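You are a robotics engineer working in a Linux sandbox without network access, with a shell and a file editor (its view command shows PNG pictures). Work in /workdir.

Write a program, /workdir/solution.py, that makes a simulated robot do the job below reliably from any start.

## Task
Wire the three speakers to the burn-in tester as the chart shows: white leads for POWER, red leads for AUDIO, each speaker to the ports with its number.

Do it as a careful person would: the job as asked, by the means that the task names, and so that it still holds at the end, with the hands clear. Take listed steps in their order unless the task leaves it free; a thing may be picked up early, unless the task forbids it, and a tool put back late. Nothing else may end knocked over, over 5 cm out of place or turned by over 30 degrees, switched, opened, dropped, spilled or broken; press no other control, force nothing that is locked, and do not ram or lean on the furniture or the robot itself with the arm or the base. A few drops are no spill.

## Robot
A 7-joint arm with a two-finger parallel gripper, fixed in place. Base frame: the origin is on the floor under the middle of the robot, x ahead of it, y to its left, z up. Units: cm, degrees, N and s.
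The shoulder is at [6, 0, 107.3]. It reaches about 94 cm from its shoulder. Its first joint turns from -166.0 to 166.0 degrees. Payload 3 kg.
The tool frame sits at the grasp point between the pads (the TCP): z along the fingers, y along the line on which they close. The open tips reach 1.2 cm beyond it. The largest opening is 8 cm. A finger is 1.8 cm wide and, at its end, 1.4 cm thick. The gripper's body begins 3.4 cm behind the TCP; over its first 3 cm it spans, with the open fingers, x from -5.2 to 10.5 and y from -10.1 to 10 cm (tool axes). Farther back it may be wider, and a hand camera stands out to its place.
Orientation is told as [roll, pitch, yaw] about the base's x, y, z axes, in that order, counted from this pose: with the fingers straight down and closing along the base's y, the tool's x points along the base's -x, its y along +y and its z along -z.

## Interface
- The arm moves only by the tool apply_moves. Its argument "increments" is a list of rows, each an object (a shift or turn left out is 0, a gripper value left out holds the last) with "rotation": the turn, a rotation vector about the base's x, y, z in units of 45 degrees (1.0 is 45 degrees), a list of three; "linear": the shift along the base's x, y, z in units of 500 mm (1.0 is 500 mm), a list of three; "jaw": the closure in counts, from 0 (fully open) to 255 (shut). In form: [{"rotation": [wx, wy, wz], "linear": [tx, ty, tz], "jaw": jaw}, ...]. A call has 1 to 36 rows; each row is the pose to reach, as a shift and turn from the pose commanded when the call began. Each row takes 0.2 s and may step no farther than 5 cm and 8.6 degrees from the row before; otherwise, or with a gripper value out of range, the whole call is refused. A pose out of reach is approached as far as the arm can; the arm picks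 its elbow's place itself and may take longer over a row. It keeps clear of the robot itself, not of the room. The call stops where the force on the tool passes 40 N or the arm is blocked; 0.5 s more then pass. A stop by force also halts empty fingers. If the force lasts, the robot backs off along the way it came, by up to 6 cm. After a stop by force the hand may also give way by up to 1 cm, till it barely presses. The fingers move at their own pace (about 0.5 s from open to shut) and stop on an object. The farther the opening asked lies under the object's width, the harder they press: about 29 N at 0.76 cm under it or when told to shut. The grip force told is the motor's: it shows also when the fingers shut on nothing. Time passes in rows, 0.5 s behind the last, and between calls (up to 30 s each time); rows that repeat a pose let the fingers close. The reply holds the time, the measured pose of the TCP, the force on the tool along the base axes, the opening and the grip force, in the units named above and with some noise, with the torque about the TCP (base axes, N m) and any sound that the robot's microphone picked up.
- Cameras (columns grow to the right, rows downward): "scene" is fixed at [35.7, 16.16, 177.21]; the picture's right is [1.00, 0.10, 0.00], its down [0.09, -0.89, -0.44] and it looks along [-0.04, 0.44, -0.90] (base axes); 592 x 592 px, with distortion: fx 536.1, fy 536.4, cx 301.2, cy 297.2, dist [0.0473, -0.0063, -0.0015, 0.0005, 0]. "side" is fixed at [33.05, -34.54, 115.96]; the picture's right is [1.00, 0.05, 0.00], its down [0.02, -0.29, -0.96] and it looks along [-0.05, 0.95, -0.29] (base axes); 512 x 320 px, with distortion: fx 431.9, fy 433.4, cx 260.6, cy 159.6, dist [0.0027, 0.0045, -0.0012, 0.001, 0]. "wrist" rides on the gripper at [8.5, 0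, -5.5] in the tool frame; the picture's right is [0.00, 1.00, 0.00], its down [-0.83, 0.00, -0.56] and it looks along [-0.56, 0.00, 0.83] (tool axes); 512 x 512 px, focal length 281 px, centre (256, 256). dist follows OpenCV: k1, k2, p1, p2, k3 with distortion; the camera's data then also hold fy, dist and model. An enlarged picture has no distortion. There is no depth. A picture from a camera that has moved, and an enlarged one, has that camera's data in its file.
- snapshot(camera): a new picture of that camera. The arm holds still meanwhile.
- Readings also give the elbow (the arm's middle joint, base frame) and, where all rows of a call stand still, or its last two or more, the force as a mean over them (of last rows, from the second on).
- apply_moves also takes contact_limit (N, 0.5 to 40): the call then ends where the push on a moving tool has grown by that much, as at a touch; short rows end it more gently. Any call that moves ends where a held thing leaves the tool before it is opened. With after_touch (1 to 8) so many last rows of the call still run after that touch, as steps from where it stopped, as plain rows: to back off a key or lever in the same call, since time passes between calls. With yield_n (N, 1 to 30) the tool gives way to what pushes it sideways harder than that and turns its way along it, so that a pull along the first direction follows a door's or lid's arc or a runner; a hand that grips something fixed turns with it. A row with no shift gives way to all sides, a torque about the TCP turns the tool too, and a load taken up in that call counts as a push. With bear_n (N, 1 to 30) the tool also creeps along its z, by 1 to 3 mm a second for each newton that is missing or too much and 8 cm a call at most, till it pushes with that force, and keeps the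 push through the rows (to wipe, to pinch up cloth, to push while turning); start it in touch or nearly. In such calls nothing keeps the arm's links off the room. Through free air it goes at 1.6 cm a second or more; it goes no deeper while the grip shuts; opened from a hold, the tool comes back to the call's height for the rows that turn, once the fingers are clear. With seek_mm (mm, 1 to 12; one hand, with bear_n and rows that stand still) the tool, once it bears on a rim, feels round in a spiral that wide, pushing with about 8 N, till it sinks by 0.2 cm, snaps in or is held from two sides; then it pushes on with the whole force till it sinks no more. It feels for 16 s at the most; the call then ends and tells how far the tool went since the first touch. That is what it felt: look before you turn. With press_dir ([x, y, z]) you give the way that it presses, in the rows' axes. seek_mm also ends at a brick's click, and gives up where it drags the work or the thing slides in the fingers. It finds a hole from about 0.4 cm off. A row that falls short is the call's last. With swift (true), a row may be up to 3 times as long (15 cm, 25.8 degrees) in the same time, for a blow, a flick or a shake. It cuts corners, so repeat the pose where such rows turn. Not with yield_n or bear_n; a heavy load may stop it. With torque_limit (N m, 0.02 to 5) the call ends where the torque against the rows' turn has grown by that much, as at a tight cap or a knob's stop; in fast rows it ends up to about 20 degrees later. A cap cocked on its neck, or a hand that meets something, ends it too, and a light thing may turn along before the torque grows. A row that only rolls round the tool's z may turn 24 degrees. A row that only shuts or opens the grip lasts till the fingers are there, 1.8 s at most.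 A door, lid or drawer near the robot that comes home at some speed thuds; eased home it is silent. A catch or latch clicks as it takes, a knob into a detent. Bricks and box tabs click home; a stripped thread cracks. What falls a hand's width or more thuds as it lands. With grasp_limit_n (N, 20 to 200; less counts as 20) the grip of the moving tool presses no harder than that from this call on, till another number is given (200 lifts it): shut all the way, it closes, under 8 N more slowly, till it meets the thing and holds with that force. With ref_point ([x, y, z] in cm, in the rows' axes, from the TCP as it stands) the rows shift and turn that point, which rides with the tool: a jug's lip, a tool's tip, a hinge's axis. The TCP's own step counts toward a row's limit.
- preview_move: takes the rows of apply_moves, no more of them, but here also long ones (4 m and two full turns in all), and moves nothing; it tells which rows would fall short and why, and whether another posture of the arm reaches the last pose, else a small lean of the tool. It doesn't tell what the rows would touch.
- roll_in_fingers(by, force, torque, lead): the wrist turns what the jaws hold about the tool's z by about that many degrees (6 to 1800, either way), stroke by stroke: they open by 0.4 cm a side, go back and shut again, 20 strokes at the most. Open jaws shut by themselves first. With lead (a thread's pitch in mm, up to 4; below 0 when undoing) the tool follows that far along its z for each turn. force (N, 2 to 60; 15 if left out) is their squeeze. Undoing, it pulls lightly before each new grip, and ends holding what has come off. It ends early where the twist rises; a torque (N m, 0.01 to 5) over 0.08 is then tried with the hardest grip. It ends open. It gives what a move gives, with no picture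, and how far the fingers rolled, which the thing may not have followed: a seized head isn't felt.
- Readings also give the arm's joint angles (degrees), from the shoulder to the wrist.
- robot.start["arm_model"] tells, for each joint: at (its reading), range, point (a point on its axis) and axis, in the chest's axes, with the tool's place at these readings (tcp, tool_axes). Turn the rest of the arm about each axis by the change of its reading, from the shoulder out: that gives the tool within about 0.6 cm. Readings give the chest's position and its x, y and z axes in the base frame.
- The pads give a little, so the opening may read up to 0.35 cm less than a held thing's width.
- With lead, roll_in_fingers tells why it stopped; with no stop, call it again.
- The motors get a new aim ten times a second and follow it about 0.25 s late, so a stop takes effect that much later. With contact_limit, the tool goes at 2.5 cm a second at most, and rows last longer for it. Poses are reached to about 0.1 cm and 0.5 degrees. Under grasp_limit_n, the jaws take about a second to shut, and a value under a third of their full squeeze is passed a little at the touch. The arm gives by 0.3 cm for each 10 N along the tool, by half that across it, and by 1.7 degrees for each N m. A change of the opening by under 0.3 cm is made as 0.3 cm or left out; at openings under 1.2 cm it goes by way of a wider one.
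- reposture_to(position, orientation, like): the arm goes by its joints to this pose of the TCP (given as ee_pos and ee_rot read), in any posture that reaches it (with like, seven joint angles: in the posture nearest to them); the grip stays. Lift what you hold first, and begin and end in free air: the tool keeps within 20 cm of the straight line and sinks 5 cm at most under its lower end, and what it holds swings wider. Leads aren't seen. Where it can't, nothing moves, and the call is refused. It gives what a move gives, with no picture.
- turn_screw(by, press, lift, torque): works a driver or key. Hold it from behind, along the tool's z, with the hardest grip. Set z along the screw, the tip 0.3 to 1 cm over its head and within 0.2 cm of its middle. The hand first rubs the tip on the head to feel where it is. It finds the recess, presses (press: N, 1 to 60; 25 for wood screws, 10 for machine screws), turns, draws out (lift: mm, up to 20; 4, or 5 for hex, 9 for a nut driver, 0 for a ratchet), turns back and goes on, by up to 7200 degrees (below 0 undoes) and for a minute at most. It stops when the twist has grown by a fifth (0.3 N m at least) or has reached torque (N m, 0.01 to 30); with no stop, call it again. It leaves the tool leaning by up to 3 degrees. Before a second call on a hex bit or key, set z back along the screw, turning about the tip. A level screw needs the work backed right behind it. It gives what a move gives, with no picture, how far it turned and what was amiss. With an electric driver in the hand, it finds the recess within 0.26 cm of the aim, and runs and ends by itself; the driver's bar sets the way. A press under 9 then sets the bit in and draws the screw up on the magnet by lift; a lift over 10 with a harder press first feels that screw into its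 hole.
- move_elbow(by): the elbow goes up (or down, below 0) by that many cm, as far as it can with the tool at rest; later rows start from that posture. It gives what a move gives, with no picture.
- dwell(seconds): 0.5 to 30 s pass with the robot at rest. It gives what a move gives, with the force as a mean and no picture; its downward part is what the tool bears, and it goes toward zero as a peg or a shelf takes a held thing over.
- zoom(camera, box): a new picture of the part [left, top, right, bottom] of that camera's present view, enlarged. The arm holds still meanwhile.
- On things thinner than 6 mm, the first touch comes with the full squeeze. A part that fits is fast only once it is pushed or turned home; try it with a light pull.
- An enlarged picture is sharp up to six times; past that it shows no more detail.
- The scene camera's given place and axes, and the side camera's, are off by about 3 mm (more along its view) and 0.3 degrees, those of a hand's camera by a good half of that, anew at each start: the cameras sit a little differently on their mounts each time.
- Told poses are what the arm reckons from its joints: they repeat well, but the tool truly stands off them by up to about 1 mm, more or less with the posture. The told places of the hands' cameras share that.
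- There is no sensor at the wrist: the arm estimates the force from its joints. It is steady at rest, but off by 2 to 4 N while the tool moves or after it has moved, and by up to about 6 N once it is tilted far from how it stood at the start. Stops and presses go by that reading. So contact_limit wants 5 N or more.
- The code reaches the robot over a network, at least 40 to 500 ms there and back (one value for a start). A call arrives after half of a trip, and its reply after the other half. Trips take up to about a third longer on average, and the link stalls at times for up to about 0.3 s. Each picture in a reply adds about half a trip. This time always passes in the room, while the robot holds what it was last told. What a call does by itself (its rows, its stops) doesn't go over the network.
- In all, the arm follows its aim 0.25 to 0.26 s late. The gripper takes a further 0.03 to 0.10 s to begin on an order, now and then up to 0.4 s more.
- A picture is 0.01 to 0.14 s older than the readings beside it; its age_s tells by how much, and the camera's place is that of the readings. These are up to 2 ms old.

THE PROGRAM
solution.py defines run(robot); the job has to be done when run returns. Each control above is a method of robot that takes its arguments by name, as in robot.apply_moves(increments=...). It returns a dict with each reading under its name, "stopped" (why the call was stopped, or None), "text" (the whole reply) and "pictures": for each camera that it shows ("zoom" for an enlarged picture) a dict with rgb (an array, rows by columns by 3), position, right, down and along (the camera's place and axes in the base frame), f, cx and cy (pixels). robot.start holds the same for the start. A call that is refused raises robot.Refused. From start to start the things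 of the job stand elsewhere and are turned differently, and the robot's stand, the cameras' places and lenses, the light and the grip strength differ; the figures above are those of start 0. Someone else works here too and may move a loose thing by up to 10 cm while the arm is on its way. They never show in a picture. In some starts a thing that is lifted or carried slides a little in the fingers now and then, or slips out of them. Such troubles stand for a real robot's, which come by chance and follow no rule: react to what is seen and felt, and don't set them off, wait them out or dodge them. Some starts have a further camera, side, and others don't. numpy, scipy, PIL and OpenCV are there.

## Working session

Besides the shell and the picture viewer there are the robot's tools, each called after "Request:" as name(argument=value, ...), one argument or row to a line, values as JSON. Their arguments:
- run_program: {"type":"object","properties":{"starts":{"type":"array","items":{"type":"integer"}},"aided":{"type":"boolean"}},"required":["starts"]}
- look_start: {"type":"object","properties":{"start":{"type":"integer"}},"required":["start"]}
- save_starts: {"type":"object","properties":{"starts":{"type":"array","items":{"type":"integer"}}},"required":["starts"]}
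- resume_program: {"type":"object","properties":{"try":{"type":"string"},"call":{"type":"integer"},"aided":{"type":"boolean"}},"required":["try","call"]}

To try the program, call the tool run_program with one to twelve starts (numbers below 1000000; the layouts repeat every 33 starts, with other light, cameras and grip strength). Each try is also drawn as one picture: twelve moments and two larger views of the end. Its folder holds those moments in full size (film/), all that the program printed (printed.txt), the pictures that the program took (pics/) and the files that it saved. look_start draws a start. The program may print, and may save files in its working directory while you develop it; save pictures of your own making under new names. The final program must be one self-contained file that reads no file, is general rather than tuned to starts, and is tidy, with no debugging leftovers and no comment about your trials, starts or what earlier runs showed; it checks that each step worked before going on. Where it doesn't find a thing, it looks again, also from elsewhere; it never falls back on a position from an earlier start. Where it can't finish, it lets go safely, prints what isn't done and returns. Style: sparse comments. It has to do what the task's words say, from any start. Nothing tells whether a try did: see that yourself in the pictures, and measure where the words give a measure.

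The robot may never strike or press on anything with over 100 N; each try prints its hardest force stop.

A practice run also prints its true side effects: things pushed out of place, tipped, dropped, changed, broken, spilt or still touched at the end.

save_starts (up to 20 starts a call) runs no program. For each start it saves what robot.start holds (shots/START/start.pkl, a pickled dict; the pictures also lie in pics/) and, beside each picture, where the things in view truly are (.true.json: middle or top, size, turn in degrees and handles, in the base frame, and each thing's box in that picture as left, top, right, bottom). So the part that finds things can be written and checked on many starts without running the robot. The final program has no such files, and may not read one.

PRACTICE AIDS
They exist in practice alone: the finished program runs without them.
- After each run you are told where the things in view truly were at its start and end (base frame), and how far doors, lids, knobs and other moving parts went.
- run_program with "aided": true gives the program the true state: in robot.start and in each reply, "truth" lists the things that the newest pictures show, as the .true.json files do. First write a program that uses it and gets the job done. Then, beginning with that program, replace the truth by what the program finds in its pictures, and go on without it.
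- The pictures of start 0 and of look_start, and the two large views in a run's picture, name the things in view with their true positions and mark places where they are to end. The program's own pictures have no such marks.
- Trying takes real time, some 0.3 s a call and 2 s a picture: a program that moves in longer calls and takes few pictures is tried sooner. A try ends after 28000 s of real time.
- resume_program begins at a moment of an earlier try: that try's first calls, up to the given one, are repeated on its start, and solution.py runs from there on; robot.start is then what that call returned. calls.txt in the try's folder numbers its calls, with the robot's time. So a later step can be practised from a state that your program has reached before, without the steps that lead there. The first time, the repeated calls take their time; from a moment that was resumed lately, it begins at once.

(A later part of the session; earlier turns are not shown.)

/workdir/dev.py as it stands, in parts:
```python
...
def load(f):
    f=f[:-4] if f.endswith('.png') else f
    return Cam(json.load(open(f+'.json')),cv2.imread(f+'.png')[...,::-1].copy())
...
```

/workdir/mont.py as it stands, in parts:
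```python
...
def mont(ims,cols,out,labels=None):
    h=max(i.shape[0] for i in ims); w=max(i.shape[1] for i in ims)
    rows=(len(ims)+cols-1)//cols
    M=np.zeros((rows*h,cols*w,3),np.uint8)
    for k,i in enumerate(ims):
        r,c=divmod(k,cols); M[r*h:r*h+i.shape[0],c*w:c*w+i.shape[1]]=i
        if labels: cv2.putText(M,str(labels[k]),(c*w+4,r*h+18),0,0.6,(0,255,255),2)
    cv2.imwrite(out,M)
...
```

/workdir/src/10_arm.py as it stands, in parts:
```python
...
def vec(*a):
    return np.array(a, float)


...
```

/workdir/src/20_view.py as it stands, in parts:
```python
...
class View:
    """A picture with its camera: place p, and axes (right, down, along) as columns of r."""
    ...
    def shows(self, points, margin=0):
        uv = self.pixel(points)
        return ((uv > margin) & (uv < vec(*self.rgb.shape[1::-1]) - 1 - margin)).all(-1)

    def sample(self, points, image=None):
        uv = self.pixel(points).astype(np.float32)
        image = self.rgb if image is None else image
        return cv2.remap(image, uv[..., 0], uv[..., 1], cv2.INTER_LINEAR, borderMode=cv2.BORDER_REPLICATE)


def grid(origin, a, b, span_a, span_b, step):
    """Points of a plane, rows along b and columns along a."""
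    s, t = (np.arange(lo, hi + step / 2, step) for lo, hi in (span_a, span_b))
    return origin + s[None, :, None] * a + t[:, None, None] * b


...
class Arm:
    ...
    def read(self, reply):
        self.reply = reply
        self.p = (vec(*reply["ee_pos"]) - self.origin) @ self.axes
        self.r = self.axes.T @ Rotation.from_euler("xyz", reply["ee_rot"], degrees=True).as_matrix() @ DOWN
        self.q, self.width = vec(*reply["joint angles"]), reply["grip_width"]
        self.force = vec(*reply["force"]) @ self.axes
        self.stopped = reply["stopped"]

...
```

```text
truly, at the end (base frame, cm): white power lead middle [50.7, -7.6, 74.2]; wide white plug middle [61.1, 3.3, 74.4], turned -44.0 degrees; slim white plug middle [40.3, -18.5, 74.4], turned 136.0 degrees; red audio lead middle [29.6, -37.5, 74.3]; red plug middle [39.0, -25.4, 74.5], turned -36.0 degrees; red plug middle [18.0, -47.4, 74.5], turned 121.0 degrees; white power lead middle [56.2, -26.0, 74.2]; wide white plug middle [65.4, -14.0, 74.4], turned -37.0 degrees; slim white plug middle [47.0, -37.9, 74.4], turned 143.0 degrees; red audio lead middle [42.0, -37.6, 74.2]; red plug middle [52.1, -26.0, 74.5], turned -41.0 degrees; red plug middle [31.9, -49.3, 74.5], turned 139.0 degrees; white power lead middle [69.0, -22.5, 74.2]; wide white plug middle [82.3, -15.2, 74.4], turned -61.0 degrees; slim white plug middle [56.0, -30.0, 74.4], turned 120.0 degrees; red audio lead middle [33.6, -33.6, 74.4]
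scene (array([ 54.9 , -34.67,  74.  ]), np.float64(-135.0165136015082))
jump [-21.2  -17.05 -14.89 112.49  -2.26  95.85  10.  ] [-0.9  -0.05  0.79  0.11  0.16 -0.05 -0.1 ] [-0.02 -0.05  0.04] [0.1  0.   0.02] 2.0
   mount [ 8.45  0.06 -5.58] [-56.17  -0.13  82.73]
   mount [ 8.44  0.05 -5.58] [-56.16  -0.12  82.74]
   mount [ 8.45  0.04 -5.58] [-56.16  -0.1   82.74]
   mount [ 8.44  0.03 -5.57] [-56.17  -0.08  82.74]
go [  0. -28.  12.] q [-19.3  -9.8  -9.2 169.2  -3.7  20.8  20.3] pred err [ 0.08 -0.03 -0.3  -0.14  0.62  0.43 -0.62] err [0.09 0.03 0.01] [-0.3   0.1  -0.08] None F [ 2.26  0.14 -1.6 ]
   mount [ 8.45  0.06 -5.61] [-56.1   -0.03  82.78]
   mount [ 8.45  0.06 -5.61] [-56.1   -0.03  82.78]
   mount [ 8.43  0.04 -5.59] [-56.17  -0.04  82.73]
   mount [ 8.43  0.04 -5.6 ] [-56.16  -0.05  82.74]
go [-10. -10.  10.] q [ -2.9  20.6 -23.2 140.7 -35.8  -0.3  57.1] pred err [ 2.    0.3  -1.17  0.48  5.13 -0.5  -4.51] err [-0.12  0.02 -0.05] [-0.1  -0.09  0.38] None F [ 1.06 -0.92 -0.6 ]
   mount [ 8.42  0.01 -5.55] [-56.11  -0.09  82.77]
go [  0. -10.  10.] q [-16.2  17.8 -23.  146.4 -38.7  -6.   47.5] pred err [-0.35 -0.17  0.39  0.06  1.02  0.24 -0.98] err [0.1  0.03 0.01] [-0.1  -0.09 -0.12] None F [ 0.   -1.13 -0.6 ]
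   mount [ 8.43  0.04 -5.55] [-56.13  -0.01  82.76]
go [ 10. -10.  10.] q [-43.6  16.7  -9.9 147.8 -43.5  -8.6  37. ] pred err [-1.04 -0.06  1.01  0.06  0.61 -0.12 -0.54] err [-0.07  0.03  0.  ] [ 0.1   0.28 -0.07] None F [ 0.85 -1.27 -0.8 ]
   mount [ 8.43  0.   -5.57] [-56.12  -0.02  82.77]
go [  0. -15.  12.] q [ -6.6   8.7 -32.2 154.9 -42.7  -3.1  50.6] pred err [ 1.44 -0.01 -1.49  0.16 -0.34 -0.23  0.6 ] err [ 0.07 -0.07  0.  ] [ 0.1   0.09 -0.25] None F [ 0.92 -1.34 -0.6 ]
go [-20. -20.  12.] q [-94.2  51.8  66.8 142.6 -63.9  16.1 -22.8] pred err [ 0.75 -1.57 -0.6   0.17  1.78 -1.39 -1.05] err [-0.08  0.05  0.03] [0.25 0.   0.06] None F [ 0.14 -0.85 -1.2 ]
go [-13.  -8.   8.] q [ 15.5  32.7 -29.4 139.1  15.2 -14.5  23.2] pred err [-0.52 -0.29  0.08  0.11 -1.03  0.09  0.63] err [0.04 0.01 0.03] [-0.2   0.17  0.02] None F [ 1.91 -3.61 -1.  ]
go [ 10. -20.  12.] q [ 55.9  37.7 -80.8 156.4  41.5  27.2  62. ] pred err [-0.06 -0.46 -0.01  0.09 -0.62 -0.2   0.27] err [-0.03 -0.04 -0.03] [-0.11  0.08  0.08] None F [ 1.34 -1.63 -2.3 ]
go [10. -8. 12.] q [-33.7  14.2  -6.4 146.2  26.2  -0.6 -20.7] pred err [-0.94  0.1   0.93 -0.07  0.66 -0.41 -0.6 ] err [ 0.05  0.05 -0.03] [ 0.2   0.09 -0.05] None F [ 2.12 -1.41 -1.4 ]

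start 14: the program ran to its end; ended at 30 s after 26 calls; force stops 0; side effects: none; picture: runs/011_start14/film.png
truly, at the start (base frame, cm): white power lead middle [65.0, 35.8, 74.2]; wide white plug middle [62.7, 50.8, 74.4], turned 9.0 degrees; slim white plug middle [66.9, 20.9, 74.4], turned -173.0 degrees; red audio lead middle [53.2, 6.3, 74.2]; red plug middle [54.1, 21.7, 74.5], turned -3.0 degrees; red plug middle [52.3, -9.0, 74.5], turned 177.0 degrees; white power lead middle [50.9, 33.9, 74.2]; wide white plug middle [50.8, 49.1, 74.4], turned 0.0 degrees; slim white plug middle [50.9, 18.9, 74.4], turned -180.0 degrees; red audio lead middle [58.6, 1.9, 74.2]; red plug middle [58.1, 17.3, 74.5], turned 2.0 degrees; red plug middle [59.1, -13.5, 74.5], turned -178.0 degrees; white power lead middle [65.8, 42.3, 74.2]; wide white plug middle [62.6, 57.1, 74.4], turned 13.0 degrees; slim white plug middle [68.8, 27.6, 74.4], turned -168.0 degrees; red audio lead middle [60.6, 11.9, 74.2]
truly, at the end (base frame, cm): white power lead middle [65.0, 35.8, 74.2]; wide white plug middle [62.7, 50.8, 74.4], turned 9.0 degrees; slim white plug middle [66.9, 20.9, 74.4], turned -173.0 degrees; red audio lead middle [53.2, 6.3, 74.2]; red plug middle [54.1, 21.7, 74.5], turned -3.0 degrees; red plug middle [52.3, -9.0, 74.5], turned 177.0 degrees; white power lead middle [50.9, 33.9, 74.2]; wide white plug middle [50.8, 49.1, 74.4], turned 0.0 degrees; slim white plug middle [50.9, 18.9, 74.4], turned -180.0 degrees; red audio lead middle [58.6, 1.9, 74.2]; red plug middle [58.1, 17.3, 74.5], turned 2.0 degrees; red plug middle [59.1, -13.5, 74.5], turned -178.0 degrees; white power lead middle [65.8, 42.3, 74.2]; wide white plug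 middle [62.6, 57.1, 74.4], turned 13.0 degrees; slim white plug middle [68.8, 27.6, 74.4], turned -168.0 degrees; red audio lead middle [60.6, 11.9, 74.2]
scene (array([74.13, 23.97, 74.  ]), np.float64(-90.24139221126782))
jump [22.8   5.32 -4.19 88.07  4.28 97.98 19.  ] [ 6.    0.08 -6.41  0.03  0.42  0.12 -0.4 ] [ 0.01 -0.03 -0.01] [ 0.   -0.2   0.08] 2.4
   mount [ 8.55  0.02 -5.53] [-56.16   0.08  82.74]
   mount [ 8.55 -0.   -5.53] [-56.19   0.08  82.72]
   mount [ 8.54 -0.   -5.54] [-56.2    0.05  82.71]
   mount [ 8.55  0.01 -5.52] [-56.2    0.05  82.71]
go [  0. -28.  12.] q [ 33.5   9.2  -2.4 143.7   1.8  27.1  29.8] pred err [-2.06 -0.06  1.98 -0.06  0.25  0.08 -0.3 ] err [-0.05  0.01  0.03] [-0.3   0.4  -0.16] None F [-0.4 -1.1  0.6]
   mount [ 8.55  0.01 -5.56] [-56.15   0.07  82.75]
   mount [ 8.55  0.01 -5.55] [-56.13   0.07  82.76]
   mount [ 8.53  0.03 -5.53] [-56.19   0.06  82.72]
   mount [ 8.53  0.04 -5.53] [-56.19   0.06  82.72]
go [-10. -10.  10.] q [ 45.7  35.8 -15.7 112.4 -12.5  14.6  45.9] pred err [ 1.88  0.27 -1.78  0.29  3.03 -0.66 -2.41] err [-0.   -0.   -0.05] [0.2  0.   0.34] None F [ 0.7 -0.8  1.4]
   mount [ 8.55  0.08 -5.57] [-56.12   0.17  82.77]
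go [  0. -10.  10.] q [ 36.7  30.1 -14.6 123.4 -12.9   7.3  38.3] pred err [-0.41 -0.11  0.49  0.24  0.42 -0.42 -0.15] err [-0.06 -0.05  0.03] [ 0.1   0.56 -0.13] None F [ 0.8 -1.1  0.8]
   mount [ 8.49  0.   -5.55] [-56.09  -0.06  82.79]
go [ 10. -10.  10.] q [ 24.   26.4 -11.4 130.2 -13.3   2.9  28.3] pred err [ 0.3   0.01 -0.25 -0.12  0.36  0.43 -0.1 ] err [0.02 0.05 0.  ] [-0.2  -0.19 -0.13] None F [ 1.6  -0.39  1.9 ]
   mount [ 8.54  0.04 -5.56] [-56.2    0.04  82.72]
go [  0. -15.  12.] q [ 42.2  22.3 -18.1 132.1 -14.8   8.9  41. ] pred err [ 0.39  0.05 -0.45  0.09 -0.29 -0.1   0.32] err [-0.   -0.02 -0.03] [ 0.2  -0.09  0.01] None F [ 0.6 -0.7  1.2]
go [-20. -20.  12.] q [-13.3  48.8  52.1 117.  -28.3  15.5 -41. ] pred err [ 0.39 -0.61 -0.38  0.2   1.07 -0.27 -0.75] err [0.04 0.01 0.08] [ 0.17 -0.1   0.04] None F [ 1.8  -0.79  0.1 ]
go [-13.  -8.   8.] q [ 64.6  48.5 -32.5 107.6   9.9   5.7  37.1] pred err [ 0.17  0.15 -0.11 -0.19  0.52  0.2  -0.48] err [-0.09  0.04  0.  ] [ 0.   -0.08  0.09] None F [ 0.8 -0.1  1. ]
go [ 10. -20.  12.] q [ 89.5  38.  -65.4 134.1  25.5  37.2  86.3] pred err [-0.34 -0.78  0.43  0.46 -0.77 -0.93  0.55] err [ 0.1  -0.05 -0.06] [0.26 0.15 0.04] None F [-2.2  -0.31  1.5 ]
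go [10. -8. 12.] q [ 37.   27.4 -21.3 125.6  16.5  10.    3.9] pred err [-0.17 -0.03  0.14 -0.08 -1.22 -0.02  1.04] err [-0.05  0.06  0.01] [ 0.1  -0.19 -0.03] None F [ 1.3  -0.29  2.1 ]

start 17: the program ran to its end; ended at 29 s after 26 calls; force stops 0; side effects: none; picture: runs/011_start17/film.png
truly, at the start (base frame, cm): white power lead middle [10.6, 56.4, 74.2]; wide white plug middle [0.4, 67.6, 74.4], turned 42.0 degrees; slim white plug middle [20.7, 45.2, 74.4], turned -138.0 degrees; red audio lead middle [36.3, 34.2, 74.2]; red plug middle [25.7, 45.3, 74.5], turned 43.0 degrees; red plug middle [46.9, 22.9, 74.5], turned -137.0 degrees; white power lead middle [16.3, 48.0, 74.2]; wide white plug middle [5.6, 58.7, 74.4], turned 45.0 degrees; slim white plug middle [26.9, 37.4, 74.4], turned -135.0 degrees; red audio lead middle [43.0, 50.0, 74.3]; red plug middle [33.2, 61.6, 74.5], turned 51.0 degrees; red plug middle [52.1, 37.8, 74.5], turned -136.0 degrees; white power lead middle [27.3, 60.6, 74.2]; wide white plug middle [17.2, 71.8, 74.4], turned 42.0 degrees; slim white plug middle [37.5, 49.5, 74.4], turned -137.0 degrees; red audio lead middle [46.0, 46.9, 74.4]
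truly, at the end (base frame, cm): white power lead middle [10.6, 56.4, 74.2]; wide white plug middle [0.4, 67.6, 74.4], turned 42.0 degrees; slim white plug middle [20.7, 45.2, 74.4], turned -138.0 degrees; red audio lead middle [36.3, 34.2, 74.2]; red plug middle [25.7, 45.3, 74.5], turned 43.0 degrees; red plug middle [46.9, 22.9, 74.5], turned -137.0 degrees; white power lead middle [16.3, 48.0, 74.2]; wide white plug middle [5.6, 58.7, 74.4], turned 45.0 degrees; slim white plug middle [26.9, 37.4, 74.4], turned -135.0 degrees; red audio lead middle [43.0, 50.0, 74.3]; red plug middle [33.2, 61.6, 74.5], turned 51.0 degrees; red plug middle [52.1, 37.8, 74.5], turned -136.0 degrees; white power lead middle [27.3, 60.6, 74.2]; wide white plug middle [17.2, 71.8, 74.4], turned 42.0 degrees; slim white plug middle [37.5, 49.5, 74.4], turned -137.0 degrees; red audio lead middle [46.0, 46.9, 74.4]
scene (array([39.93, 58.64, 74.  ]), np.float64(-45.09274233237869))
jump [48.07 -3.    9.86 98.12  3.21 96.53 13.  ] [ 0.63  0.1  -0.56 -0.12 -0.01  0.07  0.  ] [ 0.02  0.06 -0.02] [-0.1   0.   -0.01] 2.4
   mount [ 8.58  0.03 -5.54] [-56.2   -0.07  82.71]
   mount [ 8.6   0.04 -5.55] [-56.23  -0.12  82.69]
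   mount [ 8.6   0.05 -5.55] [-56.23  -0.15  82.69]
   mount [ 8.6   0.07 -5.54] [-56.24  -0.16  82.69]
go [  0. -28.  12.] q [ 51.2   2.3  18.6 154.2  -1.7  23.4  26.4] pred err [-1.92 -0.15  2.01  0.3   0.04 -0.36  0.02] err [-0.03 -0.1   0.02] [ 0.2   0.1  -0.01] None F [ 0.71 -0.28 -0.8 ]
   mount [ 8.56  0.   -5.59] [-56.17   0.01  82.73]
   mount [ 8.54  0.   -5.59] [-56.17   0.01  82.73]
   mount [ 8.56  0.   -5.59] [-56.17   0.01  82.73]
   mount [ 8.56  0.   -5.59] [-56.17   0.01  82.73]
go [-10. -10.  10.] q [ 70.8  28.4  -1.8 122.2 -41.5  12.3  63.9] pred err [ 1.06  0.01 -0.86  0.01  1.09 -0.09 -0.61] err [-0.08  0.    0.03] [-0.    0.   -0.11] None F [-0.28  0.14 -0.1 ]
   mount [ 8.54 -0.03 -5.56] [-56.22  -0.09  82.7 ]
go [  0. -10.  10.] q [ 62.   24.5  -4.  130.5 -43.7   5.   56.8] pred err [ 0.11 -0.02 -0.2   0.12 -0.09 -0.16  0.16] err [ 0.08 -0.01  0.01] [-0.    0.   -0.11] None F [-0.78 -1.49  0.  ]
   mount [ 8.54  0.03 -5.57] [-56.27  -0.02  82.66]
go [ 10. -10.  10.] q [ 48.5  22.8  -1.8 135.1 -43.1   0.2  45.3] pred err [ 0.46  0.17 -0.47 -0.04  0.04 -0.15  0.21] err [-0.04 -0.   -0.07] [-0.    0.   -0.11] None F [-0.64 -0.21 -0.5 ]
   mount [ 8.52  0.01 -5.57] [-56.22  -0.03  82.7 ]
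go [  0. -15.  12.] q [ 61.1  16.3  -1.4 139.3 -42.7   7.1  56.4] pred err [-0.18  0.13  0.2  -0.12 -0.22  0.28 -0.  ] err [0.02 0.07 0.  ] [ 0.   -0.19  0.12] None F [-0.64 -0.5  -1.  ]
go [-20. -20.  12.] q [ 13.7  52.6  61.3 127.2 -48.8  17.7 -30.4] pred err [-0.   -0.48  0.03  0.23  1.15  0.05 -0.94] err [ 0.06 -0.06  0.07] [-0.08 -0.1   0.15] None F [-0.07 -1.49 -0.6 ]
go [-13.  -8.   8.] q [105.5  40.9 -31.6 121.   -3.5  -2.9  43.5] pred err [ 0.35  0.16  0.28 -0.13  4.02  0.16 -3.75] err [-0.05  0.07  0.06] [-0.1  -0.    0.19] None F [-0.63 -0.92  1.  ]
go [ 10. -20.  12.] q [132.3  28.8 -68.1 144.   14.3  29.4  88.5] pred err [-1.22 -1.54  0.89  0.28 -3.06 -0.49  2.45] err [ 0.05 -0.09 -0.11] [ 0.02 -0.1  -0.21] None F [-1.06  0.78  0.5 ]
go [10. -8. 12.] q [ 64.5  21.5 -10.8 133.9   5.    5.5   5.3] pred err [-0.55  0.09  0.4  -0.22 -0.82  0.34  0.61] err [-0.07  0.05 -0.02] [-0.2  -0.    0.09] None F [ 0.   -1.13 -0.6 ]

start 20: the program ran to its end; ended at 30 s after 26 calls; force stops 0; side effects: none; picture: runs/011_start20/film.png
truly, at the start (base frame, cm): white power lead middle [5.6, 51.6, 74.2]; wide white plug middle [-5.2, 62.2, 74.4], turned 45.0 degrees; slim white plug middle [16.3, 41.0, 74.4], turned -135.0 degrees; red audio lead middle [37.6, 28.8, 74.2]; red plug middle [24.5, 36.9, 74.5], turned 58.0 degrees; red plug middle [50.7, 20.6, 74.5], turned -122.0 degrees; white power lead middle [22.8, 60.7, 74.4]; wide white plug middle [13.8, 72.9, 74.7], turned 38.0 degrees; slim white plug middle [31.6, 48.6, 74.4], turned -144.0 degrees; red audio lead middle [35.1, 53.4, 74.4]; red plug middle [25.0, 65.1, 74.5], turned 41.0 degrees; red plug middle [46.3, 42.9, 74.5], turned -132.0 degrees; white power lead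 middle [17.4, 67.3, 74.2]; wide white plug middle [9.9, 80.5, 74.4], turned 30.0 degrees; slim white plug middle [24.9, 54.3, 74.4], turned -148.0 degrees; red audio lead middle [34.6, 41.4, 74.2]
truly, at the end (base frame, cm): white power lead middle [5.6, 51.6, 74.2]; wide white plug middle [-5.2, 62.2, 74.4], turned 45.0 degrees; slim white plug middle [16.3, 41.0, 74.4], turned -135.0 degrees; red audio lead middle [37.6, 28.8, 74.2]; red plug middle [24.5, 36.9, 74.5], turned 58.0 degrees; red plug middle [50.7, 20.6, 74.5], turned -122.0 degrees; white power lead middle [22.8, 60.7, 74.4]; wide white plug middle [13.8, 72.9, 74.7], turned 38.0 degrees; slim white plug middle [31.6, 48.6, 74.4], turned -144.0 degrees; red audio lead middle [35.1, 53.4, 74.4]; red plug middle [25.0, 65.1, 74.5], turned 41.0 degrees; red plug middle [46.3, 42.9, 74.5], turned -132.0 degrees; white power lead middle [17.4, 67.3, 74.2]; wide white plug middle [9.9, 80.5, 74.4], turned 30.0 degrees; slim white plug middle [24.9, 54.3, 74.4], turned -148.0 degrees; red audio lead middle [34.6, 41.4, 74.2]
scene (array([32.19, 58.6 , 74.  ]), np.float64(-44.956234395556145))
jump [ 52.61  -9.82  11.84 105.66   5.92  95.3   19.  ] [-2.11 -0.18  1.86  0.14  0.38 -0.1  -0.3 ] [-0.03  0.02 -0.06] [0.1  0.1  0.04] 2.2
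   mount [ 8.57 -0.06 -5.57] [-56.38   0.03  82.59]
   mount [ 8.57 -0.08 -5.57] [-56.38   0.03  82.59]
   mount [ 8.57 -0.08 -5.57] [-56.4    0.02  82.58]
   mount [ 8.57 -0.08 -5.57] [-56.4    0.02  82.58]
go [  0. -28.  12.] q [ 55.7  -0.8  25.2 157.8   1.   22.9  35. ] pred err [ 1.06 -0.51 -0.86  0.23  0.67  0.21 -0.35] err [ 0.02 -0.13  0.14] [ 0.    0.1  -0.04] None F [ 2.12 -1.13  0.2 ]
   mount [ 8.53 -0.04 -5.56] [-56.37  -0.01  82.6 ]
   mount [ 8.53 -0.04 -5.56] [-56.36   0.    82.6 ]
   mount [ 8.59 -0.05 -5.57] [-56.43   0.    82.56]
   mount [ 8.58 -0.06 -5.57] [-56.43  -0.    82.55]
go [-10. -10.  10.] q [ 73.5  26.2   2.6 124.5 -50.7  16.   78.1] pred err [ 2.81 -0.17 -2.77  0.22  2.57 -0.55 -1.8 ] err [0.02 0.07 0.02] [-0.1  -0.28  0.04] None F [-0.99  0.14  0.9 ]
   mount [ 8.52 -0.04 -5.58] [-56.43   0.02  82.56]
go [  0. -10.  10.] q [ 68.2  21.3  -3.6 134.1 -57.7   7.1  76.3] pred err [ 0.37  0.06 -0.37  0.09 -0.56 -0.28  0.53] err [ 0.   -0.07 -0.08] [0.1  0.   0.06] None F [-0.99 -1.41  0.2 ]
   mount [ 8.51 -0.06 -5.57] [-56.35  -0.    82.61]
go [ 10. -10.  10.] q [ 60.7  18.6  -9.2 139.8 -62.8  -0.2  70.3] pred err [ 0.01 -0.09 -0.11  0.06 -0.07 -0.12 -0.03] err [0.01 0.03 0.05] [0.1  0.   0.06] None F [-0.99 -0.99  0.5 ]
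   mount [ 8.5  -0.02 -5.6 ] [-56.35  -0.04  82.61]
go [  0. -15.  12.] q [ 66.8  13.    0.2 142.8 -53.3   9.1  74. ] pred err [-0.16  0.02  0.04 -0.   -0.01 -0.17  0.22] err [0.01 0.02 0.01] [ 0.    0.19 -0.18] None F [-0.64 -1.2   1.5 ]
go [-20. -20.  12.] q [ 22.9  50.1  58.5 128.1 -57.5  13.1 -14.9] pred err [ 0.45 -0.63 -0.4   0.1   1.11 -0.39 -0.74] err [-0.04  0.05  0.01] [ 0.09 -0.2   0.1 ] None F [ 2.76 -2.76  0.3 ]
go [-13.  -8.   8.] q [116.9  40.  -37.4 123.7 -18.5  -0.7  65.1] pred err [ 0.93  0.26 -0.57  0.34  2.39 -0.07 -1.59] err [-0.   -0.08  0.02] [ 0.1  -0.   -0.24] None F [-1.2   0.78  0.4 ]
go [ 10. -20.  12.] q [145.2  20.3 -73.  149.7   0.4  30.3 106.8] pred err [-0.13  0.35  0.31 -0.07  0.44 -0.04 -0.19] err [-0.02  0.03 -0.06] [ 0.02 -0.1  -0.04] None F [-0.71 -1.7  -1.5 ]
go [10. -8. 12.] q [ 76.   16.8 -17.1 142.4  -8.3   2.3  23.4] pred err [-0.35 -0.07  0.2   0.08 -0.32  0.07 -0.07] err [ 0.04 -0.02  0.  ] [0.   0.   0.16] None F [-1.06  0.35 -1.3 ]

start 21: the program ran to its end; ended at 41 s after 26 calls; force stops 0; side effects: none; picture: runs/011_start21/film.png
truly, at the start (base frame, cm): white power lead middle [7.7, 51.2, 74.2]; wide white plug middle [-2.3, 62.6, 74.4], turned 41.0 degrees; slim white plug middle [17.5, 39.8, 74.4], turned -139.0 degrees; red audio lead middle [32.0, 32.9, 74.3]; red plug middle [21.1, 43.7, 74.5], turned 46.0 degrees; red plug middle [42.7, 21.8, 74.5], turned -136.0 degrees; white power lead middle [24.0, 58.3, 74.4]; wide white plug middle [13.6, 69.2, 74.4], turned 50.0 degrees; slim white plug middle [33.3, 46.5, 74.4], turned -142.0 degrees; red audio lead middle [31.9, 46.2, 74.8]; red plug middle [20.9, 37.1, 74.5], turned -33.0 degrees; red plug middle [45.6, 45.2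, 74.5], turned 59.0 degrees; white power lead middle [19.9, 60.3, 74.2]; wide white plug middle [6.7, 67.7, 74.4], turned 60.0 degrees; slim white plug middle [33.0, 52.9, 74.4], turned -120.0 degrees; red audio lead middle [36.5, 46.9, 74.4]
truly, at the end (base frame, cm): white power lead middle [7.7, 51.2, 74.2]; wide white plug middle [-2.3, 62.6, 74.4], turned 41.0 degrees; slim white plug middle [17.5, 39.8, 74.4], turned -139.0 degrees; red audio lead middle [32.0, 32.9, 74.3]; red plug middle [21.1, 43.7, 74.5], turned 46.0 degrees; red plug middle [42.7, 21.8, 74.5], turned -136.0 degrees; white power lead middle [24.0, 58.3, 74.4]; wide white plug middle [13.6, 69.2, 74.4], turned 50.0 degrees; slim white plug middle [33.3, 46.5, 74.4], turned -142.0 degrees; red audio lead middle [31.9, 46.2, 74.8]; red plug middle [20.9, 37.1, 74.5], turned -33.0 degrees; red plug middle [45.6, 45.2, 74.5], turned 59.0 degrees; white power lead middle [19.9, 60.3, 74.2]; wide white plug middle [6.7, 67.7, 74.4], turned 60.0 degrees; slim white plug middle [33.0, 52.9, 74.4], turned -120.0 degrees; red audio lead middle [36.5, 46.9, 74.4]
scene (array([31.51, 58.3 , 74.  ]), np.float64(-44.96970804097369))
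jump [ 31.57 -12.56  30.71 106.63   9.71  95.79  16.  ] [ 0.13 -0.04 -0.21  0.07 -0.01 -0.09 -0.3 ] [0.07 0.03 0.04] [0.1  0.1  0.15] 2.5
   mount [ 8.49  0.05 -5.53] [-56.22  -0.06  82.7 ]
   mount [ 8.5   0.06 -5.51] [-56.24  -0.07  82.68]
   mount [ 8.5   0.06 -5.51] [-56.25  -0.07  82.68]
   mount [ 8.5   0.06 -5.51] [-56.24  -0.08  82.68]
go [  0. -28.  12.] q [ 33.2  -1.1  48.9 158.2   1.5  22.7  35.9] pred err [ 0.71  0.16 -0.7  -0.13 -1.01  0.19  1.16] err [-0.06 -0.01 -0.01] [-0.   -0.3  -0.23] None F [-1.77 -1.2   0.  ]
   mount [ 8.46 -0.01 -5.51] [-56.23   0.15  82.7 ]
   mount [ 8.46 -0.   -5.51] [-56.21   0.14  82.71]
   mount [ 8.47 -0.01 -5.52] [-56.21  -0.    82.7 ]
   mount [ 8.47 -0.01 -5.52] [-56.22  -0.01  82.7 ]
go [-10. -10.  10.] q [ 58.4  27.3  18.5 123.9 -62.2  21.   85.9] pred err [ 5.22 -1.1  -5.54  0.49  3.94 -2.25 -2.19] err [ 0.04 -0.03 -0.03] [-0.3   0.19 -0.06] None F [-2.19 -1.2  -0.3 ]
   mount [ 8.48  0.02 -5.53] [-56.29  -0.02  82.65]
go [  0. -10.  10.] q [ 52.1  21.4  12.9 133.2 -69.1  12.5  84.7] pred err [ 0.48 -0.16 -0.4  -0.02 -0.39  0.12  0.52] err [-0.04 -0.04  0.04] [ 0.2  -0.19 -0.11] None F [-1.91  0.07  1.  ]
   mount [ 8.47 -0.01 -5.53] [-56.24   0.11  82.69]
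go [ 10. -10.  10.] q [ 44.5  18.6   6.9 138.6 -75.3   4.1  79.7] pred err [-0.16  0.21  0.06 -0.07  0.06 -0.33 -0.49] err [ 0.01  0.05 -0.03] [-0.    0.19  0.44] None F [-1.84 -0.42  0.7 ]
   mount [ 8.46 -0.   -5.52] [-56.23  -0.08  82.7 ]
go [  0. -15.  12.] q [ 50.8  13.2  16.5 142.5 -62.3  12.4  81.2] pred err [ 0.48 -0.06 -0.41  0.05 -0.67 -0.03  0.81] err [-0.02 -0.07  0.  ] [ 0.2  -0.   -0.13] None F [-2.47 -0.07  0.  ]
go [-20. -20.  12.] q [ 22.5  50.8  59.2 128.3 -61.   13.7 -11.6] pred err [ 0.42 -0.76 -0.4   0.11  1.12 -0.39 -0.67] err [0.07 0.06 0.02] [ 0.08 -0.2  -0.08] None F [0.07 0.78 2.6 ]
go [-13.  -8.   8.] q [115.   38.6 -36.4 123.3 -30.   -0.2  74.7] pred err [ 0.16  0.01 -0.02  0.19  1.84 -0.4  -1.67] err [-0.05 -0.    0.06] [-0.1   0.34  0.18] None F [-2.19  0.5  -0.3 ]
go [ 10. -20.  12.] q [137.3  11.9 -67.1 150.1 -15.7  31.8 118.8] pred err [-1.57 -0.39  1.49 -0.25 -0.5   0.43  0.2 ] err [-0.   -0.04 -0.08] [-0.37 -0.07  0.03] None F [-2.4  -0.99 -1.  ]
go [10. -8. 12.] q [ 74.5  16.1 -16.2 143.2 -15.3   1.7  29.8] pred err [-0.59  0.04  0.41 -0.06 -1.11 -0.3   0.85] err [-0.02  0.07  0.  ] [0.3  0.09 0.  ] None F [-1.77 -0.35  1.2 ]

start 27: the program ran to its end; ended at 35 s after 26 calls; force stops 0; side effects: none; picture: runs/011_start27/film.png
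truly, at the start (base frame, cm): white power lead middle [65.5, 33.0, 74.2]; wide white plug middle [63.4, 48.0, 74.4], turned 8.0 degrees; slim white plug middle [67.6, 18.1, 74.4], turned -172.0 degrees; red audio lead middle [54.6, 5.7, 74.2]; red plug middle [54.5, 21.1, 74.5], turned 1.0 degrees; red plug middle [54.8, -9.7, 74.5], turned -179.0 degrees; white power lead middle [50.9, 32.9, 74.2]; wide white plug middle [50.6, 48.1, 74.4], turned 1.0 degrees; slim white plug middle [51.1, 17.9, 74.4], turned -179.0 degrees; red audio lead middle [58.2, 6.6, 74.2]; red plug middle [57.6, 21.9, 74.5], turned 2.0 degrees; red plug middle [58.7, -8.8, 74.5], turned -178.0 degrees; white power lead middle [66.4, 44.5, 74.2]; wide white plug middle [66.0, 59.6, 74.4], turned 2.0 degrees; slim white plug middle [66.8, 29.4, 74.4], turned -178.0 degrees; red audio lead middle [62.5, 9.9, 74.2]
truly, at the end (base frame, cm): white power lead middle [65.5, 33.0, 74.2]; wide white plug middle [63.4, 48.0, 74.4], turned 8.0 degrees; slim white plug middle [67.6, 18.1, 74.4], turned -172.0 degrees; red audio lead middle [54.6, 5.7, 74.2]; red plug middle [54.5, 21.1, 74.5], turned 1.0 degrees; red plug middle [54.8, -9.7, 74.5], turned -179.0 degrees; white power lead middle [50.9, 32.9, 74.2]; wide white plug middle [50.6, 48.1, 74.4], turned 1.0 degrees; slim white plug middle [51.1, 17.9, 74.4], turned -179.0 degrees; red audio lead middle [58.2, 6.6, 74.2]; red plug middle [57.6, 21.9, 74.5], turned 2.0 degrees; red plug middle [58.7, -8.8, 74.5], turned -178.0 degrees; white power lead middle [66.4, 44.5, 74.2]; wide white plug middle [66.0, 59.6, 74.4], turned 2.0 degrees; slim white plug middle [66.8, 29.4, 74.4], turned -178.0 degrees; red audio lead middle [62.5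, 9.9, 74.2]
scene (array([73.38, 24.24, 74.  ]), np.float64(-90.13912097597027))
jump [-19.11   5.3   40.73  89.68   1.02  97.45  22.  ] [ 6.91 -0.4  -7.43 -0.08  0.58  0.15 -0.4 ] [-0.03 -0.   -0.03] [-0.1  -0.1  -0.14] 2.1
   mount [ 8.52  0.07 -5.57] [-56.2    0.15  82.72]
   mount [ 8.51  0.05 -5.57] [-56.21   0.2   82.7 ]
   mount [ 8.51  0.04 -5.57] [-56.22   0.19  82.7 ]
   mount [ 8.51  0.04 -5.57] [-56.22   0.19  82.7 ]
go [  0. -28.  12.] q [ -3.3  10.3  33.3 144.6 -12.6  27.3  40.9] pred err [ 2.8  -0.53 -2.57  0.16  1.22 -0.13 -0.85] err [-0.03 -0.09  0.05] [ 0.1  -0.1   0.14] None F [-0.7 -0.1 -0.7]
   mount [ 8.43 -0.01 -5.54] [-56.22   0.01  82.7 ]
   mount [ 8.42 -0.01 -5.54] [-56.19   0.    82.72]
   mount [ 8.45  0.01 -5.53] [-56.18  -0.05  82.72]
   mount [ 8.45  0.01 -5.53] [-56.18  -0.06  82.72]
go [-10. -10.  10.] q [ 18.3  35.2  12.  110.1 -48.3  22.4  69.9] pred err [-0.43  0.06  0.33 -0.02  0.33  0.05 -0.86] err [ 0.08  0.03 -0.02] [-0.3  -0.    0.34] None F [ 0.3 -0.8 -0.5]
   mount [ 8.43  0.05 -5.51] [-56.34   0.01  82.62]
go [  0. -10.  10.] q [ 12.   29.4   7.9 120.6 -51.2  13.9  66.8] pred err [ 1.09 -0.11 -1.17  0.07  0.06 -0.45  0.38] err [-0.01  0.03 -0.02] [ 0.3  -0.   -0.16] None F [-0.1  1.1 -1.4]
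   mount [ 8.46  0.06 -5.55] [-56.16   0.03  82.74]
go [ 10. -10.  10.] q [  2.4  26.    6.6 127.7 -50.8   7.5  57.3] pred err [ 0.3  -0.11 -0.18  0.19  0.94  0.   -0.82] err [-0.04 -0.04  0.05] [-0.1  -0.    0.04] None F [-0.4 -0.3 -0.7]
   mount [ 8.44  0.03 -5.52] [-56.13  -0.01  82.76]
go [  0. -15.  12.] q [  9.8  21.7  11.9 129.7 -49.5  14.9  67. ] pred err [-1.08  0.19  1.02 -0.18 -1.71  0.19  1.49] err [-0.04  0.02 -0.05] [ 0.2  -0.   -0.16] None F [-0.1 -0.9 -1.4]
go [-20. -20.  12.] q [-20.3  57.7  59.5 115.4 -51.1  21.3 -25.4] pred err [-0.09 -0.11  0.07  0.02 -0.15  0.05  0.14] err [0.05 0.07 0.08] [ 0.08 -0.1  -0.01] None F [-2.6  -0.41  0.7 ]
go [-13.  -8.   8.] q [ 45.5  41.9 -16.5 105.7 -46.3   9.9  80.2] pred err [ 1.87  0.28 -2.    0.48  2.03 -1.07 -0.76] err [-0.   -0.12 -0.1 ] [ 0.1   0.17 -0.15] None F [-0.6 -0.5 -0.9]
go [ 10. -20.  12.] q [ 47.8  16.  -26.7 135.1 -20.5  36.5 119.1] pred err [-0.18 -0.04  0.06 -0.07  0.62 -0.09 -0.59] err [0.01 0.06 0.04] [-0.16  0.38 -0.09] None F [ 0.3 -1.5 -1.5]
go [10. -8. 12.] q [ 12.4  24.5  -0.8 126.6 -22.7   9.9  33.3] pred err [-0.54 -0.03  0.35 -0.15 -0.89  0.06  0.3 ] err [-0.    0.06  0.03] [ 0.1  -0.09  0.3 ] None F [ 0.   0.  -1.2]

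start 31: the program ran to its end; ended at 31 s after 26 calls; force stops 0; side effects: none; picture: runs/011_start31/film.png
truly, at the start (base frame, cm): white power lead middle [40.8, 48.5, 74.2]; wide white plug middle [40.5, 63.6, 74.4], turned 1.0 degrees; slim white plug middle [41.1, 33.5, 74.4], turned -179.0 degrees; red audio lead middle [48.3, 1.7, 74.2]; red plug middle [46.0, 17.0, 74.5], turned 8.0 degrees; red plug middle [50.5, -13.5, 74.5], turned -172.0 degrees; white power lead middle [45.8, 47.7, 74.2]; wide white plug middle [45.9, 62.8, 74.4], turned 0.0 degrees; slim white plug middle [45.7, 32.6, 74.4], turned 180.0 degrees; red audio lead middle [53.0, 18.0, 74.2]; red plug middle [55.7, 33.2, 74.5], turned -10.0 degrees; red plug middle [50.4, 2.8, 74.5], turned 170.0 degrees; white power lead middle [60.4, 38.0, 74.2]; wide white plug middle [64.2, 52.6, 74.4], turned -15.0 degrees; slim white plug middle [56.5, 23.5, 74.4], turned 165.0 degrees; red audio lead middle [64.9, 2.8, 74.2]
truly, at the end (base frame, cm): white power lead middle [40.8, 48.5, 74.2]; wide white plug middle [40.5, 63.6, 74.4], turned 1.0 degrees; slim white plug middle [41.1, 33.5, 74.4], turned -179.0 degrees; red audio lead middle [48.3, 1.7, 74.2]; red plug middle [46.0, 17.0, 74.5], turned 8.0 degrees; red plug middle [50.5, -13.5, 74.5], turned -172.0 degrees; white power lead middle [45.8, 47.7, 74.2]; wide white plug middle [45.9, 62.8, 74.4], turned 0.0 degrees; slim white plug middle [45.7, 32.6, 74.4], turned 180.0 degrees; red audio lead middle [53.0, 18.0, 74.2]; red plug middle [55.7, 33.2, 74.5], turned -10.0 degrees; red plug middle [50.4, 2.8, 74.5], turned 170.0 degrees; white power lead middle [60.4, 38.0, 74.2]; wide white plug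 middle [64.2, 52.6, 74.4], turned -15.0 degrees; slim white plug middle [56.5, 23.5, 74.4], turned 165.0 degrees; red audio lead middle [64.9, 2.8, 74.2]
scene (array([64.48, 29.23, 74.  ]), np.float64(-90.14072712726885))
jump [ 28.79  -7.43  -0.88 103.48   5.52  94.54  28.  ] [-1.59  0.03  1.38 -0.08  0.38  0.16 -0.3 ] [0.03 0.   0.  ] [-0.2  0.2 -0. ] 1.8
   mount [ 8.55 -0.01 -5.57] [-56.38   0.    82.59]
   mount [ 8.55 -0.   -5.56] [-56.4   -0.01  82.58]
   mount [ 8.56 -0.   -5.55] [-56.4   -0.02  82.58]
   mount [ 8.56 -0.   -5.55] [-56.4   -0.02  82.58]
go [  0. -28.  12.] q [ 31.8   3.6  11.9 152.4  -2.2  24.   45.8] pred err [-1.21 -0.03  1.35  0.19 -0.58 -0.23  0.64] err [-0.04 -0.09 -0.03] [ 0.2  -0.   -0.06] None F [1.8 0.5 1. ]
   mount [ 8.53 -0.04 -5.56] [-56.28   0.1   82.66]
   mount [ 8.52 -0.04 -5.57] [-56.28   0.1   82.66]
   mount [ 8.55 -0.03 -5.56] [-56.27   0.1   82.67]
   mount [ 8.55 -0.03 -5.56] [-56.27   0.1   82.67]
go [-10. -10.  10.] q [ 46.8  29.2  -8.5 120.1 -35.9  17.2  72.9] pred err [ 3.02  0.14 -2.78  0.14  3.12 -0.38 -2.46] err [-0.02  0.05  0.04] [ 0.   -0.37  0.19] None F [1.8 0.  0.1]
   mount [ 8.52 -0.05 -5.57] [-56.31   0.05  82.64]
go [  0. -10.  10.] q [ 43.5  23.2 -15.1 132.5 -42.    7.8  71.8] pred err [ 0.72  0.11 -0.69  0.06 -0.14 -0.28  0.56] err [-0.   -0.05 -0.03] [ 0.2   0.09 -0.32] None F [-0.   0.4  0.2]
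   mount [ 8.53 -0.05 -5.54] [-56.2    0.12  82.71]
go [ 10. -10.  10.] q [ 37.2  19.3 -20.8 141.  -46.9  -0.1  65.8] pred err [-0.57 -0.08  0.53  0.11  1.17 -0.19 -1.23] err [0.08 0.06 0.01] [-0.1   0.28 -0.05] None F [ 1.6 -1.4  1.6]
   mount [ 8.53 -0.   -5.57] [-56.24   0.04  82.68]
go [  0. -15.  12.] q [ 45.8  15.1 -14.  140.1 -40.5  11.1  71.4] pred err [ 0.23 -0.03  0.06 -0.08  0.39  0.37 -0.61] err [-0.07 -0.04  0.02] [-0.1  -0.38  0.3 ] None F [1.5 0.2 0.1]
go [-20. -20.  12.] q [ -7.5  47.5  51.9 122.4 -49.3   9.9 -13.9] pred err [ 0.3  -0.29 -0.42  0.12  1.16 -0.45 -0.63] err [ 0.01  0.09 -0.03] [-0.08  0.1  -0.31] None F [2.9  1.01 0.2 ]
go [-13.  -8.   8.] q [ 75.   42.2 -35.1 117.3 -15.8   5.2  67. ] pred err [-1.44 -0.81  1.14  0.21 -3.34 -0.26  2.02] err [ 0.01 -0.11  0.01] [-0.2   0.34  0.35] None F [ 1.5  0.5 -0.6]
go [ 10. -20.  12.] q [107.6  26.1 -71.4 145.4  11.8  36.1 106.1] pred err [ 5.03  5.92 -3.65 -0.52 10.86  1.23 -7.92] err [ 0.    0.01 -0.03] [-0.35 -0.16 -0.1 ] None F [-1.4 -0.2  1.3]
go [10. -8. 12.] q [ 51.1  18.9 -28.  141.2   0.5   3.7  25.7] pred err [ 1.56  0.27 -1.15  0.06  2.44 -0.23 -1.59] err [0.   0.05 0.  ] [ 0.2   0.09 -0.22] None F [ 2.6   0.11 -1.  ]
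```

```bash
cd /workdir; ls runs; cat runs/*_start10/printed.txt
```

```text
003_start0
004_start0
005_start17
006_start32
007_start32
008_start32
009_start32
010_start32
011_start0
011_start1
011_start10
011_start14
011_start17
011_start20
011_start21
011_start27
011_start3
011_start31
011_start6
011_start7
scene (array([ 54.9 , -34.67,  74.  ]), np.float64(-135.0165136015082))
jump [-21.2  -17.05 -14.89 112.49  -2.26  95.85  10.  ] [-0.9  -0.05  0.79  0.11  0.16 -0.05 -0.1 ] [-0.02 -0.05  0.04] [0.1  0.   0.02] 2.0
   mount [ 8.45  0.06 -5.58] [-56.17  -0.13  82.73]
   mount [ 8.44  0.05 -5.58] [-56.16  -0.12  82.74]
   mount [ 8.45  0.04 -5.58] [-56.16  -0.1   82.74]
   mount [ 8.44  0.03 -5.57] [-56.17  -0.08  82.74]
go [  0. -28.  12.] q [-19.3  -9.8  -9.2 169.2  -3.7  20.8  20.3] pred err [ 0.08 -0.03 -0.3  -0.14  0.62  0.43 -0.62] err [0.09 0.03 0.01] [-0.3   0.1  -0.08] None F [ 2.26  0.14 -1.6 ]
   mount [ 8.45  0.06 -5.61] [-56.1   -0.03  82.78]
   mount [ 8.45  0.06 -5.61] [-56.1   -0.03  82.78]
   mount [ 8.43  0.04 -5.59] [-56.17  -0.04  82.73]
   mount [ 8.43  0.04 -5.6 ] [-56.16  -0.05  82.74]
go [-10. -10.  10.] q [ -2.9  20.6 -23.2 140.7 -35.8  -0.3  57.1] pred err [ 2.    0.3  -1.17  0.48  5.13 -0.5  -4.51] err [-0.12  0.02 -0.05] [-0.1  -0.09  0.38] None F [ 1.06 -0.92 -0.6 ]
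   mount [ 8.42  0.01 -5.55] [-56.11  -0.09  82.77]
go [  0. -10.  10.] q [-16.2  17.8 -23.  146.4 -38.7  -6.   47.5] pred err [-0.35 -0.17  0.39  0.06  1.02  0.24 -0.98] err [0.1  0.03 0.01] [-0.1  -0.09 -0.12] None F [ 0.   -1.13 -0.6 ]
   mount [ 8.43  0.04 -5.55] [-56.13  -0.01  82.76]
go [ 10. -10.  10.] q [-43.6  16.7  -9.9 147.8 -43.5  -8.6  37. ] pred err [-1.04 -0.06  1.01  0.06  0.61 -0.12 -0.54] err [-0.07  0.03  0.  ] [ 0.1   0.28 -0.07] None F [ 0.85 -1.27 -0.8 ]
   mount [ 8.43  0.   -5.57] [-56.12  -0.02  82.77]
go [  0. -15.  12.] q [ -6.6   8.7 -32.2 154.9 -42.7  -3.1  50.6] pred err [ 1.44 -0.01 -1.49  0.16 -0.34 -0.23  0.6 ] err [ 0.07 -0.07  0.  ] [ 0.1   0.09 -0.25] None F [ 0.92 -1.34 -0.6 ]
go [-20. -20.  12.] q [-94.2  51.8  66.8 142.6 -63.9  16.1 -22.8] pred err [ 0.75 -1.57 -0.6   0.17  1.78 -1.39 -1.05] err [-0.08  0.05  0.03] [0.25 0.   0.06] None F [ 0.14 -0.85 -1.2 ]
go [-13.  -8.   8.] q [ 15.5  32.7 -29.4 139.1  15.2 -14.5  23.2] pred err [-0.52 -0.29  0.08  0.11 -1.03  0.09  0.63] err [0.04 0.01 0.03] [-0.2   0.17  0.02] None F [ 1.91 -3.61 -1.  ]
go [ 10. -20.  12.] q [ 55.9  37.7 -80.8 156.4  41.5  27.2  62. ] pred err [-0.06 -0.46 -0.01  0.09 -0.62 -0.2   0.27] err [-0.03 -0.04 -0.03] [-0.11  0.08  0.08] None F [ 1.34 -1.63 -2.3 ]
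go [10. -8. 12.] q [-33.7  14.2  -6.4 146.2  26.2  -0.6 -20.7] pred err [-0.94  0.1   0.93 -0.07  0.66 -0.41 -0.6 ] err [ 0.05  0.05 -0.03] [ 0.2   0.09 -0.05] None F [ 2.12 -1.41 -1.4 ]
```

```bash
cd /workdir; cat > dv.py <<'E'
import pickle,glob,sys,json,os,time,mont
for _f in sorted(glob.glob('/workdir/src/*.py')): exec(compile(open(_f).read(),_f,'exec'))
np.set_printoptions(precision=2,suppress=True,linewidth=200)
def asview(d):
    v=View.__new__(View); v.__dict__.update(d); return v
def loadlog(run):
    o,M,log=pickle.load(open(run+'/log.pkl','rb'))
    return o,M,[(l[0],asview(l[1]))+l[2:] if isinstance(l[1],dict) and 'rgb' in l[1] else l for l in log]
def show(ims,cols,labels=None,out='/workdir/v/a.png'):
    mont.mont([np.ascontiguousarray(i[...,::-1]) if i.ndim==3 else cv2.cvtColor(np.clip(i,0,255).astype(np.uint8),cv2.COLOR_GRAY2BGR) for i in ims],cols,out,labels)
E
cat > e1.py <<'E'
from dv import *
ims=[];lab=[]
for run in sorted(glob.glob('runs/011_*')):
    o,M,log=loadlog(run); T=[l[1] for l in log if l[0]=='tile']
    P=grid(vec(0,0,.2),X,Y,(-42,50),(-30,10),.1); im=np.zeros(P.shape[:2]+(3,),np.uint8)
    for t in T:
        m=t.shows(P); im[m]=t.sample(P)[m]
    ims.append(im[::-1]); lab.append(run[9:])
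show(ims[:10],2,lab)
E
python3 e1.py
```

```text
(no output)
```

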